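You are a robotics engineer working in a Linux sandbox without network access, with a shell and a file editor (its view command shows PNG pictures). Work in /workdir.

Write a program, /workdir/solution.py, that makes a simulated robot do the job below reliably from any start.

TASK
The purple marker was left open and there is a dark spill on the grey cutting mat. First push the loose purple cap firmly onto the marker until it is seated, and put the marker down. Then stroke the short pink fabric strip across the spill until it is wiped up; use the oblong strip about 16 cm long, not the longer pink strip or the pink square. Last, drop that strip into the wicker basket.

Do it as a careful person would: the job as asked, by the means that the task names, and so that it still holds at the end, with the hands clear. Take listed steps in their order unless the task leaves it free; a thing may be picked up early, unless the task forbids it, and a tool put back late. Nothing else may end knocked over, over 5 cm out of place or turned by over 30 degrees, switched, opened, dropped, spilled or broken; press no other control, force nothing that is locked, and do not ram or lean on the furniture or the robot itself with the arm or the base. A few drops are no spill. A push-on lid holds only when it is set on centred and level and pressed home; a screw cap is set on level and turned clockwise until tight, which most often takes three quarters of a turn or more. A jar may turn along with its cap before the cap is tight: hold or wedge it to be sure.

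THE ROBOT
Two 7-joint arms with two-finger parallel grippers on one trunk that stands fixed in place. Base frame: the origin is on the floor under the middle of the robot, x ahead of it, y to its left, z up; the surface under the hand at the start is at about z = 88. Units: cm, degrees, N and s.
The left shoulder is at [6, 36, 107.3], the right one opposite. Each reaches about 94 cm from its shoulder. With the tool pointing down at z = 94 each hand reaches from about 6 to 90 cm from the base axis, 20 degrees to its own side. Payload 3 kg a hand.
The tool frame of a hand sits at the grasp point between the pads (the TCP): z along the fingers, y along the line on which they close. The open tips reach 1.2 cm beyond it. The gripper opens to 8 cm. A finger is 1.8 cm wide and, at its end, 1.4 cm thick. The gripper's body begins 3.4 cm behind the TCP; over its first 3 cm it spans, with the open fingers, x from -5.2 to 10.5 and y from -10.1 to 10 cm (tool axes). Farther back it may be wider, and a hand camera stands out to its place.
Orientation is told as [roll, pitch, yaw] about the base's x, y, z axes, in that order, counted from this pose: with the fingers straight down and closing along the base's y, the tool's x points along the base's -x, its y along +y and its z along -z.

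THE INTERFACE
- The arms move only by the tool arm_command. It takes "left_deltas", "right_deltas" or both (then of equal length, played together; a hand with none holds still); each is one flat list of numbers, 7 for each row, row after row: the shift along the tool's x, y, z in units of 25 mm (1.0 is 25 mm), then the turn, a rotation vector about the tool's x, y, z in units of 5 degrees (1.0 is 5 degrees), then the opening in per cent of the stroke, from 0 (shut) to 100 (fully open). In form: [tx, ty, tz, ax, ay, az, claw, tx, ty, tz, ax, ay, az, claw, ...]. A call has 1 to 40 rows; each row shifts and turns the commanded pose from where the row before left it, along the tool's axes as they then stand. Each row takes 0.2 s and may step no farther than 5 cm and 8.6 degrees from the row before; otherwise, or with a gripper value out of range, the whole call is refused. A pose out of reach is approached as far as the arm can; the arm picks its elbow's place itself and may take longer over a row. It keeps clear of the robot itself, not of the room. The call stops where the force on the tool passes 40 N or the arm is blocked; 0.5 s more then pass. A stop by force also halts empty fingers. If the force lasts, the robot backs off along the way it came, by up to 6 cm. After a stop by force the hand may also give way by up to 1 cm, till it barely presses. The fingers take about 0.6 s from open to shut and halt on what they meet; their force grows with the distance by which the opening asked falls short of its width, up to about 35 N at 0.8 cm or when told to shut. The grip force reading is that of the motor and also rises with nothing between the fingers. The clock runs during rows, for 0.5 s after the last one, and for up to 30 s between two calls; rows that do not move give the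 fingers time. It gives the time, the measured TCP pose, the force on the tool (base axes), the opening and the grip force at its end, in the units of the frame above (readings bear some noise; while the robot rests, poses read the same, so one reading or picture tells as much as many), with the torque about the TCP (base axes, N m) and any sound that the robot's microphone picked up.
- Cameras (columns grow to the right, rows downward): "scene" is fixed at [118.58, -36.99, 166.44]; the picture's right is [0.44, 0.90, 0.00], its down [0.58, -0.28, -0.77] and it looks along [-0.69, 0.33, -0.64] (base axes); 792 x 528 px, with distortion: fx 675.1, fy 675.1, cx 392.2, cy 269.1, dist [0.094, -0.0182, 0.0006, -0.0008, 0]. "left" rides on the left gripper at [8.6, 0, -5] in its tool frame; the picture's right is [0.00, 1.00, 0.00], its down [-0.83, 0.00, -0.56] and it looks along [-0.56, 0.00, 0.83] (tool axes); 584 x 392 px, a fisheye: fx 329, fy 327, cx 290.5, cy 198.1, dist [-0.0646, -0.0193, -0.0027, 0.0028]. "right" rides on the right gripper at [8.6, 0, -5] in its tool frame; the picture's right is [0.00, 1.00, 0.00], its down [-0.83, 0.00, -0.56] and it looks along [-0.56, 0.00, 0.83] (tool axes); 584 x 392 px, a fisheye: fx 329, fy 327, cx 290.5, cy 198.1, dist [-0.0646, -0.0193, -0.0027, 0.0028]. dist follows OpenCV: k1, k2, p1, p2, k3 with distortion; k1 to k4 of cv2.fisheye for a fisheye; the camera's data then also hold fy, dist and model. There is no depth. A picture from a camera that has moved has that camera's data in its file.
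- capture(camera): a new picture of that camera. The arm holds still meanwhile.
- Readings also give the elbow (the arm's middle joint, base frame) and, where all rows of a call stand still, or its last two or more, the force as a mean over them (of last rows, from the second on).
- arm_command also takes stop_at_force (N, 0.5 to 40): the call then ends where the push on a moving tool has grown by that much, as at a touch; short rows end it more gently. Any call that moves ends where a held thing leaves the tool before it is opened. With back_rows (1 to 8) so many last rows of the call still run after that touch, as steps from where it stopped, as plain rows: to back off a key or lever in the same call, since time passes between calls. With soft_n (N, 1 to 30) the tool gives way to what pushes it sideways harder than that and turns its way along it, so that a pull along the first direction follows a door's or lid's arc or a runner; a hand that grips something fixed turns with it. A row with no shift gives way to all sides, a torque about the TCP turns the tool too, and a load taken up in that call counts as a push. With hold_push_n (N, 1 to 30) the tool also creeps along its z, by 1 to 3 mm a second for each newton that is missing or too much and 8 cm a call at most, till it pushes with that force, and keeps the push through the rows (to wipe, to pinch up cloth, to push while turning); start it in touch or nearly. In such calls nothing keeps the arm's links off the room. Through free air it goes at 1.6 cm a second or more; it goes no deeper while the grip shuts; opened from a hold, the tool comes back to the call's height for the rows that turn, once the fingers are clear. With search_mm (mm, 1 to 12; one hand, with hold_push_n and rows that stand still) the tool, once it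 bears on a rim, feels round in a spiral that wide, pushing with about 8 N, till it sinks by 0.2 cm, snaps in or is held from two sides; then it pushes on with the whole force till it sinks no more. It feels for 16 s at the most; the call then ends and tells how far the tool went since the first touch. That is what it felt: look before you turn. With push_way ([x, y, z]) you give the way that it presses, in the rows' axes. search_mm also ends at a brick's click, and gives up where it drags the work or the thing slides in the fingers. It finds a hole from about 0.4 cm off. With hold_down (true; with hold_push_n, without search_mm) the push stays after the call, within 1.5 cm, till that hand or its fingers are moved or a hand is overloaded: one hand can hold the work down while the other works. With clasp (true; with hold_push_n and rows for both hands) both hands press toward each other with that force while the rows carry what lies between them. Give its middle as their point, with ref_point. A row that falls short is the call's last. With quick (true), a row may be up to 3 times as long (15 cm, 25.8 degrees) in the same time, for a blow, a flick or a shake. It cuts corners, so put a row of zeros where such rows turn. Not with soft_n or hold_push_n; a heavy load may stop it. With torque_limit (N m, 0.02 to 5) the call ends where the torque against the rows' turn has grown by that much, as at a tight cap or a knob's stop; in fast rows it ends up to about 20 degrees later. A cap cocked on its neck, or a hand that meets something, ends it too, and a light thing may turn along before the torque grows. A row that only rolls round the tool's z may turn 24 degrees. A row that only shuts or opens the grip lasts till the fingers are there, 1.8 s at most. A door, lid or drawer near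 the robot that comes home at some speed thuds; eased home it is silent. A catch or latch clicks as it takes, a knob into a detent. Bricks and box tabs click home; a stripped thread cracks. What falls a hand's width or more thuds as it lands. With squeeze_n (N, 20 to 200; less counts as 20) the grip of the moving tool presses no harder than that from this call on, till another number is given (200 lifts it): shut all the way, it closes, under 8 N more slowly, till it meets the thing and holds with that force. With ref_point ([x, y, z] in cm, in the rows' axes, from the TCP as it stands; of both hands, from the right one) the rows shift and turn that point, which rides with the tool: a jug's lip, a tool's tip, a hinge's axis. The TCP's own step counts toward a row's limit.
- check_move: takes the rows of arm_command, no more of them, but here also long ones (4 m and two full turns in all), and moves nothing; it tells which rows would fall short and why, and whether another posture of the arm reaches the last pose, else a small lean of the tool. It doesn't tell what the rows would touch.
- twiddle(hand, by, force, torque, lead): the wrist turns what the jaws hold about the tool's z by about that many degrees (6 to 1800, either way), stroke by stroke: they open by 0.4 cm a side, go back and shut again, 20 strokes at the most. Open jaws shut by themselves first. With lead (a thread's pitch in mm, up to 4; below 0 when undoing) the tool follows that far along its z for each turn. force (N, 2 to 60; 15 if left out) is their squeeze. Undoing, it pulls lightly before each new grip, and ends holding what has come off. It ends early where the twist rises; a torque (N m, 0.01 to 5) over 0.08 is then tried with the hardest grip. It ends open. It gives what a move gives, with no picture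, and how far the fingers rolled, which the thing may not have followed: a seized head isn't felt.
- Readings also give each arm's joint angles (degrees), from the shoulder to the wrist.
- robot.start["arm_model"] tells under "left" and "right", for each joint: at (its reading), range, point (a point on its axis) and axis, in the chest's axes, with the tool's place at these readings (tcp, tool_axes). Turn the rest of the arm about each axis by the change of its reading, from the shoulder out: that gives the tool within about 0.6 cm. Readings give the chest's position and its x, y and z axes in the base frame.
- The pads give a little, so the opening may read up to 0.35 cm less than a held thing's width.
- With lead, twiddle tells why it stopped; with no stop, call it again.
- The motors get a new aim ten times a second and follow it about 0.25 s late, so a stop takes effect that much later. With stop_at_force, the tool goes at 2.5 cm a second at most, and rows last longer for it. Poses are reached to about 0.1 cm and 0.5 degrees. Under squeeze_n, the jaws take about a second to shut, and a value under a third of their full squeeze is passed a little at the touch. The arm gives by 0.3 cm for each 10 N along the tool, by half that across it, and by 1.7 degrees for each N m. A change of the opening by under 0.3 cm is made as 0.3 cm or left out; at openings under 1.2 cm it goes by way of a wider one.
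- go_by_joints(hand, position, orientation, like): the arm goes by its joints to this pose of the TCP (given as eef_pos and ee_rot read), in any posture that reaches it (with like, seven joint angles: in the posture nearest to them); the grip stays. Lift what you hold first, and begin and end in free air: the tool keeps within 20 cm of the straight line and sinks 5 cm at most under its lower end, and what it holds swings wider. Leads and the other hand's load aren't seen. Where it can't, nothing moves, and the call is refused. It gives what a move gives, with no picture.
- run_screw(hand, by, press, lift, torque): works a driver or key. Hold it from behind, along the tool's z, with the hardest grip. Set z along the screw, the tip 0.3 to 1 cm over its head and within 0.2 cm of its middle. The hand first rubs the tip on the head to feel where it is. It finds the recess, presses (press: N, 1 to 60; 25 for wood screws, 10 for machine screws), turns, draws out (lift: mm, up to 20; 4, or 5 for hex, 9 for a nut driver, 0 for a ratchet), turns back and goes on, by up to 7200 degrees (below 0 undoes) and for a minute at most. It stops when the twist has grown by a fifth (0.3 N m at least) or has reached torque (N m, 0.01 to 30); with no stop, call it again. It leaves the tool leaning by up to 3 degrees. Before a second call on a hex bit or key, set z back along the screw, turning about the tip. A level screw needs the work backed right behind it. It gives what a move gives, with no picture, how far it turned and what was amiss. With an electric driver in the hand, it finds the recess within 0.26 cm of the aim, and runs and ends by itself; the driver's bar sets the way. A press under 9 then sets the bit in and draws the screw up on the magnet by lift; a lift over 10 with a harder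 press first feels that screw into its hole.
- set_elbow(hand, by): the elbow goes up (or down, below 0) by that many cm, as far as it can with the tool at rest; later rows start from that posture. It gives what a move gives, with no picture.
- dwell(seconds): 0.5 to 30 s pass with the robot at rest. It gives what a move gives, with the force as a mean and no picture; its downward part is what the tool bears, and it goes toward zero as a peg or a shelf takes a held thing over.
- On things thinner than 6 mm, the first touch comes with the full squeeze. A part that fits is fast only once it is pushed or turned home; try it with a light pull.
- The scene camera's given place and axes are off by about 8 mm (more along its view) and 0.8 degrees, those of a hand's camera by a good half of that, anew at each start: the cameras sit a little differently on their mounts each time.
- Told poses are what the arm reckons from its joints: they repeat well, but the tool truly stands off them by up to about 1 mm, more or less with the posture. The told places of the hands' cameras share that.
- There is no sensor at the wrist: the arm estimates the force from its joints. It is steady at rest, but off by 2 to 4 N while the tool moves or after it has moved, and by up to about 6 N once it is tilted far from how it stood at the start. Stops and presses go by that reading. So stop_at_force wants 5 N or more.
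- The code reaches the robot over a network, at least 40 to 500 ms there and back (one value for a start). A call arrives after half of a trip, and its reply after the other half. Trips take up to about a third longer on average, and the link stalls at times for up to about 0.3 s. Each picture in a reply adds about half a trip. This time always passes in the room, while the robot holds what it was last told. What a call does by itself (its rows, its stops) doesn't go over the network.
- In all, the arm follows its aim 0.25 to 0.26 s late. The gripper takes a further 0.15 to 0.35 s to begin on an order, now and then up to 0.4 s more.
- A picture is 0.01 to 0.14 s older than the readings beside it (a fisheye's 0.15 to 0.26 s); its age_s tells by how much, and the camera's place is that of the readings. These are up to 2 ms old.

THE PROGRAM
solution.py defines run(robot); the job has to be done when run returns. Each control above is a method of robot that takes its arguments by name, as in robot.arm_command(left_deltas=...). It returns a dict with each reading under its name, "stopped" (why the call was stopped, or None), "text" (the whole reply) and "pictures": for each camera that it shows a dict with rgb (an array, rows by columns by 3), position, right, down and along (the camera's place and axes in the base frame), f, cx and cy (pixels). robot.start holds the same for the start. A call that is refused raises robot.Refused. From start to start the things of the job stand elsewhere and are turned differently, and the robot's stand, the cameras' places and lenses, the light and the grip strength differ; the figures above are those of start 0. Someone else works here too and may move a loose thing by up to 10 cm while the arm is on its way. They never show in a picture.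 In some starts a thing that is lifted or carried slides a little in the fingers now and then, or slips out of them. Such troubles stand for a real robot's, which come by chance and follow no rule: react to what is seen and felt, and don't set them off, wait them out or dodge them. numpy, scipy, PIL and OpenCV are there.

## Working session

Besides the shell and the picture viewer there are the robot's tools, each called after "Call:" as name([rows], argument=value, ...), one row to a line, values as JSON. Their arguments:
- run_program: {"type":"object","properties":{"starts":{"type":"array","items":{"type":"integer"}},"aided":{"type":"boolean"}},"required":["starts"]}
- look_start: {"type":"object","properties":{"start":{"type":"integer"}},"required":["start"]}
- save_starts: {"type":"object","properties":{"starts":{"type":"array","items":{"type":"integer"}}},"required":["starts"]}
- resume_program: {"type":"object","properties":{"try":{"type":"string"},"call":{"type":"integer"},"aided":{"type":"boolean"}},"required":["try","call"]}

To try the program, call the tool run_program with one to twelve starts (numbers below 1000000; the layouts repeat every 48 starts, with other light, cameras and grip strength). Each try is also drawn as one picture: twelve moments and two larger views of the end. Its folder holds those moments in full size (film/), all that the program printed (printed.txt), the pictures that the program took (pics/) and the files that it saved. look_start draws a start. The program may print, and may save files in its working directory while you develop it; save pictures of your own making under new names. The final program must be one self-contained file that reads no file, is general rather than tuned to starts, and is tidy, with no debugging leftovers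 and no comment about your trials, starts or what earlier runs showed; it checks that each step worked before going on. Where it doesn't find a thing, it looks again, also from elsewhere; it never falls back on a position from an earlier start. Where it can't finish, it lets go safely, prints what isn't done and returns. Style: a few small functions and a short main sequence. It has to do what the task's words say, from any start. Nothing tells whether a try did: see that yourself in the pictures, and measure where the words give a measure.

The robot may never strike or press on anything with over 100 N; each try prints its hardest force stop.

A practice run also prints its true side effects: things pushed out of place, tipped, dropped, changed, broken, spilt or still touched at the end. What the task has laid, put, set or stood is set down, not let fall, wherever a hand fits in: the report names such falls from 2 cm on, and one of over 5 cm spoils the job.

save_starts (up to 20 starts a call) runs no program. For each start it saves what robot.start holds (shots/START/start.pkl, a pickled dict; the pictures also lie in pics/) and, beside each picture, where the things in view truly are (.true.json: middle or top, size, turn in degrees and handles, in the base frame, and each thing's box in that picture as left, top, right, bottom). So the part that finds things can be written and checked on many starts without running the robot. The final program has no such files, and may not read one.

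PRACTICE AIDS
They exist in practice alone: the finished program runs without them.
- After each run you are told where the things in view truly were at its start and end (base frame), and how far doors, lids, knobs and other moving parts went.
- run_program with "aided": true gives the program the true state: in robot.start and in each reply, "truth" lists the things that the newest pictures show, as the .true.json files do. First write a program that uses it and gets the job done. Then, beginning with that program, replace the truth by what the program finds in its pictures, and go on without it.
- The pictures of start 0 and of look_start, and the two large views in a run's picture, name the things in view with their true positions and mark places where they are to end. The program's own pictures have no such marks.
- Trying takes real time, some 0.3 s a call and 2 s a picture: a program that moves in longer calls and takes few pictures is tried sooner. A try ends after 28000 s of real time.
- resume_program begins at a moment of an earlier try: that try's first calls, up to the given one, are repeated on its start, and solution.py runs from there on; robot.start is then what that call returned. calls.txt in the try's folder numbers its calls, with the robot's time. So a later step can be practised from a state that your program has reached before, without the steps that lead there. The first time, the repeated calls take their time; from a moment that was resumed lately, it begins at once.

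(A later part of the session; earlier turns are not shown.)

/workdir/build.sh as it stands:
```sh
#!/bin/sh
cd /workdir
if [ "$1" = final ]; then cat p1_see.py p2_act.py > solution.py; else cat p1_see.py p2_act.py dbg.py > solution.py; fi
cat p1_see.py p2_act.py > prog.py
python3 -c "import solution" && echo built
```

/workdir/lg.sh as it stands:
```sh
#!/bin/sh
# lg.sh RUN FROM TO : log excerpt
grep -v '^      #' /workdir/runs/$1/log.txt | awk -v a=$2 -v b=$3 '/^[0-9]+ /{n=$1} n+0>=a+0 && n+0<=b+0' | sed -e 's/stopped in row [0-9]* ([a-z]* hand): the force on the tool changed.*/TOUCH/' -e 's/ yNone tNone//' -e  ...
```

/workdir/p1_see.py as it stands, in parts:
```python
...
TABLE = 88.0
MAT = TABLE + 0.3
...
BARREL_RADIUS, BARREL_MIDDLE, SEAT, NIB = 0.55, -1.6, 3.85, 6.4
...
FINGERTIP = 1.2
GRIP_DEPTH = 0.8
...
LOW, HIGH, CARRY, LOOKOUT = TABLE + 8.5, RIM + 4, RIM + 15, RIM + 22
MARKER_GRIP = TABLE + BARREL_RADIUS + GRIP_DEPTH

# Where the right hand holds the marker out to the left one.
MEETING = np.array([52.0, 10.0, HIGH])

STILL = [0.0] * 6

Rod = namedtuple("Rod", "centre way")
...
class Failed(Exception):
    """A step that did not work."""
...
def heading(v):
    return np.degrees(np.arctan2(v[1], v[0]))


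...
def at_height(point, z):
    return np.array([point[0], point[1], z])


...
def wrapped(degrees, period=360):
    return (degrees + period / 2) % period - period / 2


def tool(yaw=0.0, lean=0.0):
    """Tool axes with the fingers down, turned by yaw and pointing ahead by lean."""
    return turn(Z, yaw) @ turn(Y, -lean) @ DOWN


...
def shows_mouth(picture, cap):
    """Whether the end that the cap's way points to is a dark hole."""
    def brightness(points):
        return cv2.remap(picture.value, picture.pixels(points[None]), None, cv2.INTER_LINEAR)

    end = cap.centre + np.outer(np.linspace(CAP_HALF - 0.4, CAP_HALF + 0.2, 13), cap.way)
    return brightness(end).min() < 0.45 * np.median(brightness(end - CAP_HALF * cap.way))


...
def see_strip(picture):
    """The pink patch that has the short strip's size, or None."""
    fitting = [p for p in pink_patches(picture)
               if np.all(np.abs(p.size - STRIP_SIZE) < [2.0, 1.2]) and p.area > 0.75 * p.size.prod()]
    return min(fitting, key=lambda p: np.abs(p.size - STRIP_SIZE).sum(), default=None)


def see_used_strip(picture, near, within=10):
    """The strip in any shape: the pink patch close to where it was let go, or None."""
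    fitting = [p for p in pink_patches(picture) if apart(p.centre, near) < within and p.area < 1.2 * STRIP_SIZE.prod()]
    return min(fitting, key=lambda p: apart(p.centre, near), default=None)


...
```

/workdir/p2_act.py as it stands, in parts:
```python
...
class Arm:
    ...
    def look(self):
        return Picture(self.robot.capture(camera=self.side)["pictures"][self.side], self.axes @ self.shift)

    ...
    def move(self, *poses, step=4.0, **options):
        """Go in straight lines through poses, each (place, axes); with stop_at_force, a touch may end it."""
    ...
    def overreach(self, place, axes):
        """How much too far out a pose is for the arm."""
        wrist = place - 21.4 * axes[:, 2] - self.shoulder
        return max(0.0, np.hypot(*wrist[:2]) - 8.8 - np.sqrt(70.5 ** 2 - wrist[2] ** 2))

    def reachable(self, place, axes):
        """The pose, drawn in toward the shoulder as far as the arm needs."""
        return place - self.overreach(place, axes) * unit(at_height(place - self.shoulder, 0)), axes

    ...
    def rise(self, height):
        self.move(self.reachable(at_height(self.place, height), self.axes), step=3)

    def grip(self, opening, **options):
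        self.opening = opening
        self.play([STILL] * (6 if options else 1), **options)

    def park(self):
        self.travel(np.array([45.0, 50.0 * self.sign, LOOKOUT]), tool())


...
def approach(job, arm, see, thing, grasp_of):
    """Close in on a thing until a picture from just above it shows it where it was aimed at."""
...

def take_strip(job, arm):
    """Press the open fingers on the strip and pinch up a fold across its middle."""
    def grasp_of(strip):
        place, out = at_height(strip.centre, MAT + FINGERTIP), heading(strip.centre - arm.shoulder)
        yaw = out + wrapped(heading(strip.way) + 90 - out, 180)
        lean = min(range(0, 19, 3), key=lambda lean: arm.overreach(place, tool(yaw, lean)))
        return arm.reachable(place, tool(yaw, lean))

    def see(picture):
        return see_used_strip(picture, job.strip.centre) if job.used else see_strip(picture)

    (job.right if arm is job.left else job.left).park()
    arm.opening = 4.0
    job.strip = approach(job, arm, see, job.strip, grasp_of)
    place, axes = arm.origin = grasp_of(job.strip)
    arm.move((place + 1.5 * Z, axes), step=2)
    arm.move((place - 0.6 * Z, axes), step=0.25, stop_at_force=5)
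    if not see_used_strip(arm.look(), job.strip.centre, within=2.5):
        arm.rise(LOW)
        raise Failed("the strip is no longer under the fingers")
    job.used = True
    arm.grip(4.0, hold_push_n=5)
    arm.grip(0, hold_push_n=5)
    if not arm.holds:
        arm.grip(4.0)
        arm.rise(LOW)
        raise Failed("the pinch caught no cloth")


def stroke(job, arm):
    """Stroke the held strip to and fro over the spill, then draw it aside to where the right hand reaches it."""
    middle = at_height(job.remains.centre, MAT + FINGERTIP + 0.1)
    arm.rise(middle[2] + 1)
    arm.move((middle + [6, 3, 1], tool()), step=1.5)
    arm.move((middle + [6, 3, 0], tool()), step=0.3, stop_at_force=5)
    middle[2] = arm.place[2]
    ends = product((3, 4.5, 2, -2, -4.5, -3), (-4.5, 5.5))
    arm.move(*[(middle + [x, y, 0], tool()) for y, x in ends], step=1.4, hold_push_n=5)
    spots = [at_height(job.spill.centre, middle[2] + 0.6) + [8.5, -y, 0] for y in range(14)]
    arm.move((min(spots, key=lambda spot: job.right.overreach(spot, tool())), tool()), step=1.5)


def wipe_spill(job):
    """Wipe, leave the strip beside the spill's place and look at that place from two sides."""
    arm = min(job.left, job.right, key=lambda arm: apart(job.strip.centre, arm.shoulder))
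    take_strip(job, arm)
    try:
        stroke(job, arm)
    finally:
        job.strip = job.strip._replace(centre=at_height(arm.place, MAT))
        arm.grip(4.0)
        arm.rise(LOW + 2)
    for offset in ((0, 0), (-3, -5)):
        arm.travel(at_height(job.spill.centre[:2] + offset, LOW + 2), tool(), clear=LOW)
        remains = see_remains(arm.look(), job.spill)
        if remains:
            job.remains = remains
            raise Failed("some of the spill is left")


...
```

```bash
cd /workdir && for s in 10 5 13 21 32 12 23 20; do echo "$s: $(grep TRUE runs/016_start$s/log.txt | grep -o 'mk [^ ]* y[-0-9.]*' | uniq | head -8 | tr '\n' ' ')"; done; ./lg.sh 016_start23 28 66 210 | grep -v TRUE; ./lg.sh 016_start12 18 36 210 | grep -v TRUE
```

```text
10: mk [43.2,6.2,88.5] y-92.0 mk [52.1,10.1,102.1] y-10.0 mk [41.5,8.9,88.6] y-90.0 
5: mk [38.8,9.5,88.5] y-85.0 mk [52.1,10.2,102.2] y-10.0 mk [34.5,8.8,88.6] y-84.0 
13: mk [40.5,5.6,88.5] y-88.0 mk [52.4,10.4,102.2] y-10.0 mk [38.2,8.8,88.6] y-87.0 
21: mk [37.3,10.7,88.5] y-88.0 mk [52.2,10.2,102.2] y-10.0 mk [35.4,15.6,88.6] y-88.0 
32: mk [43.0,5.4,88.5] y-89.0 mk [52.1,10.1,102.2] y-10.0 mk [40.4,7.1,88.6] y-89.0 
12: mk [44.2,18.4,88.5] y-96.0 mk [52.4,10.2,88.8] y-19.0 mk [52.0,9.8,102.1] y-10.0 mk [42.1,18.9,88.6] y-96.0 
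23: mk [41.1,10.1,88.5] y-89.0 mk [52.1,10.2,102.1] y-10.0 mk [40.7,10.5,88.6] y-72.0 mk [37.4,10.6,88.6] y-90.0 mk [37.4,10.5,88.6] y-90.0 
20: mk [41.5,-12.4,88.5] y-94.0 mk [52.0,10.4,102.0] y-10.0 mk [39.4,-11.9,88.6] y-95.0 
28 t46.4 L push_cap_on>grip rows 1  [53.99,15.05,104.14] [-64.1,0.0,-20.1] F [-0.7,2.7,-1.5] gap 2.99 0.9 gf 0.1 
29 t47.5 L push_cap_on rows 3  [55.59,19.23,106.32] [-64.1,0.0,-20.1] F [-1.2,0.5,-2.4] gap 2.99 0.9 gf 0.0 
30 t49.1 L push_cap_on rows 5  [58.32,26.89,110.17] [-64.1,0.0,-20.0] F [-1.9,1.0,-3.4] gap 2.99 0.9 gf 0.0 
31 t51.6 L put_marker_down>stand_by>travel rows 9  [39.71,54.04,96.57] [0.1,0.0,-0.1] F [-1.1,-0.5,-0.8] gap 2.99 0.9 gf 0.1 
32 t54.1 R put_marker_down>set_down>travel rows 14  [39.35,10.25,103.05] [1.3,-2.7,7.6] F [0.7,-0.2,-0.6] gap 2.99 0.0 gf 25.8 heard: thud; stopped in row 10 (right hand): the held thing left the tool; the comm
!! Trying to cap the marker and put it down: a held thing slipped out of the fingers.
33 t54.9 L take_marker>stand_by>travel rows 1  [39.67,54.04,96.52] [0.1,0.1,-0.1] F [-0.4,0.2,-1.0] gap 2.99 0.0 gf 0.0 
34 t57.3 R take_marker>find_basket>search>look_down_on>travel rows 9  [37.99,-18.42,121.02] [0.1,19.7,0.0] F [-0.9,-0.3,-0.7] gap 2.99 0.0 gf 25.4 
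35 capture right take_marker>find_basket>search>look_down_on
      -> see_basket ([38.4,-18.4,99.0] [-0.53,0.85,0.0]) 0.2s
36 t60.0 R take_marker>approach>travel rows 9  [41.25,10.11,102.9] [-0.1,0.4,-4.8] F [-0.7,-0.2,0.4] gap 2.99 3.31 gf 0.1 
37 capture right take_marker>approach
      -> see_marker ([40.98,10.7,88.55] [0.95,0.32,0.0]) 0.0s
38 t61.6 R take_marker>approach>travel rows 4  [40.93,10.7,96.55] [-0.1,0.1,18.9] F [0.2,-0.8,1.3] gap 2.99 2.99 gf 0.1 
39 capture right take_marker>approach
      -> see_marker ([40.94,10.53,88.55] [0.95,0.32,0.0]) 0.0s
40 t62.5 R take_marker>pick>travel rows 1  [40.94,10.53,96.48] [-0.1,0.1,18.7] F [-1.2,0.3,1.6] gap 2.99 2.99 gf 0.0 
41 t66.0 R take_marker>pick rows 4 {'stop_at_force': 8} [40.96,10.57,89.34] [0.2,-0.2,18.3] F [-0.2,-0.2,0.0] gap 2.99 2.99 gf 0.0 
42 t67.1 R take_marker>pick>grip rows 1  [40.96,10.56,89.3] [0.2,-0.2,18.3] F [-0.6,-0.5,-0.5] gap 2.99 0.93 gf 32.5 
43 t68.3 R take_marker>pick>rise rows 3  [40.95,10.58,96.63] [0.2,-0.2,18.3] F [-1.3,0.8,-1.5] gap 2.99 0.93 gf 33.2 
44 t69.1 L put_marker_down>stand_by>travel rows 1  [39.6,54.03,96.53] [0.1,0.1,-0.1] F [1.2,-0.4,-0.7] gap 2.99 0.93 gf 0.2 
45 t70.3 R put_marker_down>set_down>travel rows 3  [37.67,10.43,92.29] [0.2,0.2,0.3] F [-1.6,-0.3,1.0] gap 2.99 0.93 gf 32.7 
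46 t72.2 R put_marker_down>set_down rows 1 {'stop_at_force': 6} [37.69,10.59,90.4] [0.5,-0.5,-0.2] F [-0.8,-0.2,-0.1] gap 2.99 0.0 gf 26.0 stopped in row 1 (right hand): the held thing left the tool; the comman
!! Trying to cap the marker and put it down: a held thing slipped out of the fingers.
47 t72.9 L take_marker>stand_by>travel rows 1  [39.6,54.03,96.52] [0.1,0.1,-0.1] F [0.9,0.0,-0.7] gap 2.99 0.0 gf 0.0 
48 t76.3 R take_marker>find_basket>search>look_down_on>travel rows 13  [38.35,-18.37,121.05] [-0.2,19.9,-0.1] F [-1.7,-1.3,-0.1] gap 2.99 0.0 gf 25.7 
49 capture right take_marker>find_basket>search>look_down_on
      -> see_basket ([38.4,-18.4,99.0] [-0.54,0.84,0.0]) 0.2s
50 t79.7 R take_marker>approach>travel rows 9  [40.87,10.56,103.03] [0.2,0.1,18.7] F [-1.7,-0.7,-0.5] gap 2.99 2.99 gf 0.1 
51 capture right take_marker>approach
      -> see_marker ([37.57,10.49,88.55] [1.0,0.01,0.0]) 0.0s
52 t81.2 R take_marker>approach>travel rows 3  [37.61,10.4,96.53] [0.2,0.2,0.8] F [0.1,-0.1,0.7] gap 2.99 2.99 gf 0.0 
53 capture right take_marker>approach
      -> see_marker ([37.68,10.59,88.55] [1.0,0.02,0.0]) 0.0s
54 t82.2 R take_marker>pick>travel rows 1  [37.69,10.6,96.54] [-0.3,-0.3,0.8] F [-0.9,0.9,1.8] gap 2.99 2.99 gf 0.1 
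55 t86.4 R take_marker>pick rows 4 {'stop_at_force': 8} [37.68,10.63,89.32] [-0.1,0.1,1.4] F [-2.0,-0.5,0.7] gap 2.99 2.99 gf 0.0 
56 t87.5 R take_marker>pick>grip rows 1  [37.69,10.63,89.26] [-0.1,0.0,1.4] F [-2.1,-0.3,1.8] gap 2.99 0.96 gf 32.9 
57 t88.7 R take_marker>pick>rise rows 3  [37.61,10.63,96.54] [-0.1,0.1,1.4] F [-1.5,1.1,-0.6] gap 2.99 0.99 gf 32.8 
58 t89.5 L put_marker_down>stand_by>travel rows 1  [39.62,53.92,96.52] [0.1,0.1,-0.1] F [-0.6,0.2,-0.7] gap 2.99 0.96 gf 0.1 
59 t90.5 R put_marker_down>set_down>travel rows 2  [37.68,10.48,92.35] [0.4,0.1,-0.2] F [-0.9,0.0,-0.5] gap 2.99 0.96 gf 33.0 
60 t92.2 R put_marker_down>set_down rows 1 {'stop_at_force': 6} [37.63,10.48,89.29] [-0.1,-0.1,0.2] F [-1.5,0.2,1.3] gap 2.99 0.96 gf 33.0 
61 t93.4 R put_marker_down>set_down>grip rows 1  [37.62,10.48,89.27] [-0.1,-0.1,0.2] F [-1.5,0.3,1.3] gap 2.99 2.96 gf 0.0 
62 t94.8 R put_marker_down>set_down>rise rows 4  [37.58,10.53,98.63] [-0.1,-0.1,0.2] F [0.3,-0.5,-0.5] gap 2.99 2.96 gf 0.1 
63 capture right put_marker_down
      -> see_marker_length 14.09 0.0s
64 t99.9 R wipe_spill>take_strip>park>travel rows 18  [45.0,-49.89,121.02] [-0.2,-0.2,0.2] F [-1.1,0.6,0.4] gap 2.99 2.96 gf 0.0 
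65 t103.8 L wipe_spill>take_strip>approach>travel rows 16  [77.57,13.53,103.25] [0.0,-0.3,-3.8] F [-1.4,0.0,-1.1] gap 4.0 2.96 gf 0.1 
66 capture left wipe_spill>take_strip>approach
      -> see_strip ([78.0,13.46,88.3] [0.07,1.0,0.0] [16.15,6.4] 99.74) 0.0s
18 t25.3 R take_marker>pick>grip rows 1  [44.39,18.34,89.34] [-0.2,-0.1,-6.1] F [0.1,-1.3,0.3] gap 1.2 0.94 gf 36.0 
19 t26.6 R take_marker>pick>rise rows 3  [44.35,18.34,96.51] [-0.1,-0.2,-6.0] F [-0.1,-0.2,-2.7] gap 1.2 0.94 gf 36.2 
20 t27.7 L push_cap_on>line_up>stand_by>travel rows 1  [44.31,54.05,96.5] [-0.3,-0.2,-0.1] F [-0.1,0.7,0.4] gap 1.2 0.94 gf 36.1 
21 t31.2 R push_cap_on>line_up>travel rows 13  [52.07,9.91,102.97] [0.2,-25.2,70.2] F [-1.3,1.3,0.0] gap 1.2 0.0 gf 24.9 heard: thud; stopped in row 13 (right hand): the held thing left the tool; the commanded 
!! Trying to cap the marker and put it down: a held thing slipped out of the fingers.
22 t32.1 L take_marker>stand_by>travel rows 1  [44.31,54.05,96.5] [-0.2,-0.1,-0.1] F [0.3,0.8,0.5] gap 1.2 0.0 gf 35.8 
23 t35.2 R take_marker>find_basket>search>look_down_on>travel rows 12  [36.76,-16.78,121.0] [0.0,20.0,-0.2] F [-0.8,1.0,-1.5] gap 1.2 0.0 gf 24.6 
24 capture right take_marker>find_basket>search>look_down_on
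      -> see_basket ([37.2,-16.8,99.0] [0.97,0.24,0.0]) 0.2s
25 t38.5 R take_marker>approach>travel rows 11  [44.21,18.4,102.97] [-0.1,0.2,-6.0] F [-1.1,-1.8,0.2] gap 1.2 3.0 gf 0.1 
26 capture right take_marker>approach
      -> see_marker ([52.76,10.08,88.55] [0.37,0.93,0.0]) 0.0s
27 t41.7 R take_marker>approach>travel rows 11  [52.84,10.16,103.03] [0.0,-0.3,68.6] F [-0.4,0.9,-0.3] gap 1.2 3.0 gf 0.1 
28 capture right take_marker>approach
      -> see_marker ([52.57,10.57,88.55] [0.32,0.95,0.0]) 0.0s
29 t43.1 R take_marker>approach>travel rows 2  [52.56,10.49,96.52] [-0.3,0.1,70.8] F [-0.7,0.1,0.5] gap 1.2 3.0 gf 0.1 
30 capture right take_marker>approach
      -> see_marker ([52.6,10.67,88.55] [0.33,0.94,0.0]) 0.0s
31 t44.3 R take_marker>pick>travel rows 1  [52.61,10.72,96.53] [-0.2,0.1,70.7] F [-0.2,-1.1,0.1] gap 1.2 3.0 gf 0.0 
32 t47.9 R take_marker>pick rows 4 {'stop_at_force': 8} [52.61,10.64,89.53] [0.3,0.1,71.3] F [-2.1,-2.1,6.0] gap 1.2 3.0 gf 0.2 
33 t49.2 R take_marker>pick>grip rows 1  [52.63,10.62,89.55] [0.3,0.0,71.2] F [-1.3,-1.7,4.8] gap 1.2 0.94 gf 35.4 
34 t50.5 R take_marker>pick>rise rows 3  [52.59,10.68,96.27] [0.4,0.1,71.2] F [0.3,-0.7,-2.2] gap 1.2 0.94 gf 36.5 
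35 t52.1 R push_cap_on>line_up>travel rows 4  [51.94,9.95,103.04] [-0.1,-25.0,70.0] F [-1.1,0.9,-1.6] gap 1.2 0.94 gf 36.0 
36 t55.0 L push_cap_on>line_up rows 10  [58.71,28.38,111.18] [-64.7,0.2,-20.1] F [0.8,-0.7,-0.4] gap 1.2 0.94 gf 36.3 
```

```bash
cd /workdir && python3 - <<'EOF'
s = open('p2_act.py').read()
old = s[s.index('def take_strip(job, arm):'):s.index('def wipe_spill(job):')]
new = '''def take_strip(job, arm):
    """Press the edges of the open fingertips on the strip and pinch up a fold across its middle."""
    def grasp_of(strip):
        place, out = at_height(strip.centre, OVER_CLOTH), heading(strip.centre - arm.shoulder)
        yaw = out + wrapped(heading(strip.way) + 90 - out, 180)
        choices = [tool(yaw, CLOTH_LEAN + more) for more in (0, 3, 6)]
        return arm.reachable(place, min(choices, key=lambda axes: arm.overreach(place, axes)))

    def see(picture):
        return see_used_strip(picture, job.strip.centre) if job.used else see_strip(picture)

    (job.right if arm is job.left else job.left).park()
    arm.opening = 4.0
    job.strip = approach(job, arm, see, job.strip, grasp_of)
    arm.origin = grasp_of(job.strip)
    arm.move(arm.origin, step=2, stop_at_force=8)
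    if not see_used_strip(arm.look(), job.strip.centre, within=2.5):
        arm.rise(LOW)
        raise Failed("the strip is no longer under the fingers")
    job.used = True
    arm.grip(4.0, **LIGHT_PRESS)
    arm.grip(0, **LIGHT_PRESS)
    if not arm.holds:
        arm.grip(4.0)
        arm.rise(LOW)
        raise Failed("the pinch caught no cloth")


def stroke(job, arm):
    """Stroke the held strip to and fro over the spill, then draw it aside to where the right hand reaches it."""
    middle, axes = at_height(job.remains.centre, OVER_CLOTH), tool(0, CLOTH_LEAN)
    arm.rise(OVER_CLOTH + 0.7)
    arm.move((middle + [6, 3, 0.7], axes), (middle + [6, 3, 0], axes), step=1.5)
    arm.grip(0, **LIGHT_PRESS)
    middle[2] = arm.place[2]
    ends = product((3, 4.5, 2, -2, -4.5, -3), (-4.5, 5.5))
    arm.move(*[(middle + [x, y, 0], axes) for y, x in ends], step=1.4, **LIGHT_PRESS)
    spots = [at_height(job.spill.centre, OVER_CLOTH + 0.2) + [8.5, -y, 0] for y in range(14)]
    spot = min(spots, key=lambda spot: job.right.overreach(spot, tool()))
    arm.move((at_height(arm.place, spot[2]), axes), (spot, axes), step=1.5)


'''
s = s.replace(old, new)
open('p2_act.py', 'w').write(s)
s = open('p1_see.py').read()
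s = s.replace('''MARKER_GRIP = TABLE + BARREL_RADIUS + GRIP_DEPTH
''', '''MARKER_GRIP = TABLE + BARREL_RADIUS + GRIP_DEPTH
OVER_CLOTH = MAT + FINGERTIP + 0.7
''')
s = s.replace('''STILL = [0.0] * 6
''', '''# Cloth is pressed with the fingertips' edges.
CLOTH_LEAN = 13
LIGHT_PRESS = {"hold_push_n": 5, "hold_down": True}

STILL = [0.0] * 6
''')
s = s.replace('< 0.45 * np.median(brightness', '< 0.43 * np.median(brightness')
open('p1_see.py', 'w').write(s)
EOF
./build.sh; ./lg.sh 012_start10 10 24 230
```

```text
built
10 t17.4 L take_marker>travel rows 11  [50.09,49.93,102.91] [-0.2,-0.1,-0.1] F [-2.1,0.2,0.2] gap 1.2 8.0 gf 33.2 
11 t19.4 R take_marker>find_basket>look_down_on>travel rows 5  [42.02,-15.99,120.95] [0.1,19.8,-0.1] F [-0.3,-0.5,0.3] gap 1.2 8.0 gf 0.1 
12 capture right take_marker>find_basket>look_down_on
      TRUE mk [43.2,6.2,88.5] y-92.0 t90 | cap [50.2,49.8,101.9] y-92.0 t0
      -> see_basket ([40.4,-15.2,99.0] [-0.95,0.31,0.0]) 0.3s
13 t22.6 R take_marker>approach>travel rows 7  [43.6,4.78,103.07] [-0.1,0.5,25.0] F [-1.5,-2.7,0.4] gap 1.2 4.69 gf 0.1 
14 capture right take_marker>approach
      TRUE mk [43.2,6.2,88.5] y-92.0 t90 | cap [50.2,49.8,101.9] y-92.0 t0
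      -> see_marker ([43.36,6.09,88.55] [1.0,-0.03,0.0]) 0.0s
15 t24.6 R take_marker>approach>travel rows 2  [43.35,6.22,96.5] [0.1,-0.1,23.1] F [-0.9,-2.0,-0.2] gap 1.2 4.69 gf 0.0 
16 capture right take_marker>approach
      TRUE mk [43.2,6.2,88.5] y-92.0 t90 | cap [50.2,49.8,101.9] y-92.0 t0
      -> see_marker ([43.47,6.13,88.55] [1.0,-0.03,0.0]) 0.0s
17 t26.3 R take_marker>pick>reach_down>travel rows 1  [43.55,6.12,96.46] [0.1,-0.1,23.6] F [-1.7,-1.9,1.7] gap 1.2 4.69 gf 0.0 
18 t27.5 R take_marker>pick>reach_down rows 2  [43.45,6.11,92.85] [0.1,-0.1,23.6] F [-0.8,0.2,1.4] gap 1.2 4.69 gf 0.0 
19 t29.8 R take_marker>pick>reach_down rows 1 {'stop_at_force': 8} [43.46,6.14,89.35] [-0.2,-0.1,23.2] F [-0.7,-2.2,1.8] gap 1.2 4.69 gf 0.1 
20 t31.4 R take_marker>pick>grip rows 1  [43.47,6.13,89.35] [-0.2,-0.1,23.2] F [-0.6,-2.4,1.7] gap 1.2 0.0 gf 25.5 
21 t32.9 R take_marker>pick>grip rows 1  [43.47,6.13,89.35] [-0.2,-0.1,23.2] F [-0.7,-2.3,1.8] gap 1.2 3.0 gf 0.0 
22 t34.3 R take_marker>pick>rise rows 3  [43.42,6.08,96.54] [-0.2,-0.2,23.2] F [0.0,-0.6,0.4] gap 1.2 3.0 gf 0.0 
!! Trying to cap the marker and put it down: the fingers did not close on it.
23 t36.1 L take_marker>travel rows 1  [50.02,50.15,102.96] [0.2,0.2,0.0] F [-1.9,0.2,0.7] gap 1.2 3.0 gf 32.7 
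24 t39.0 R take_marker>find_basket>look_down_on>travel rows 10  [40.46,-15.15,121.05] [0.0,19.9,0.2] F [-2.0,0.3,-0.4] gap 1.2 3.0 gf 0.1 
```

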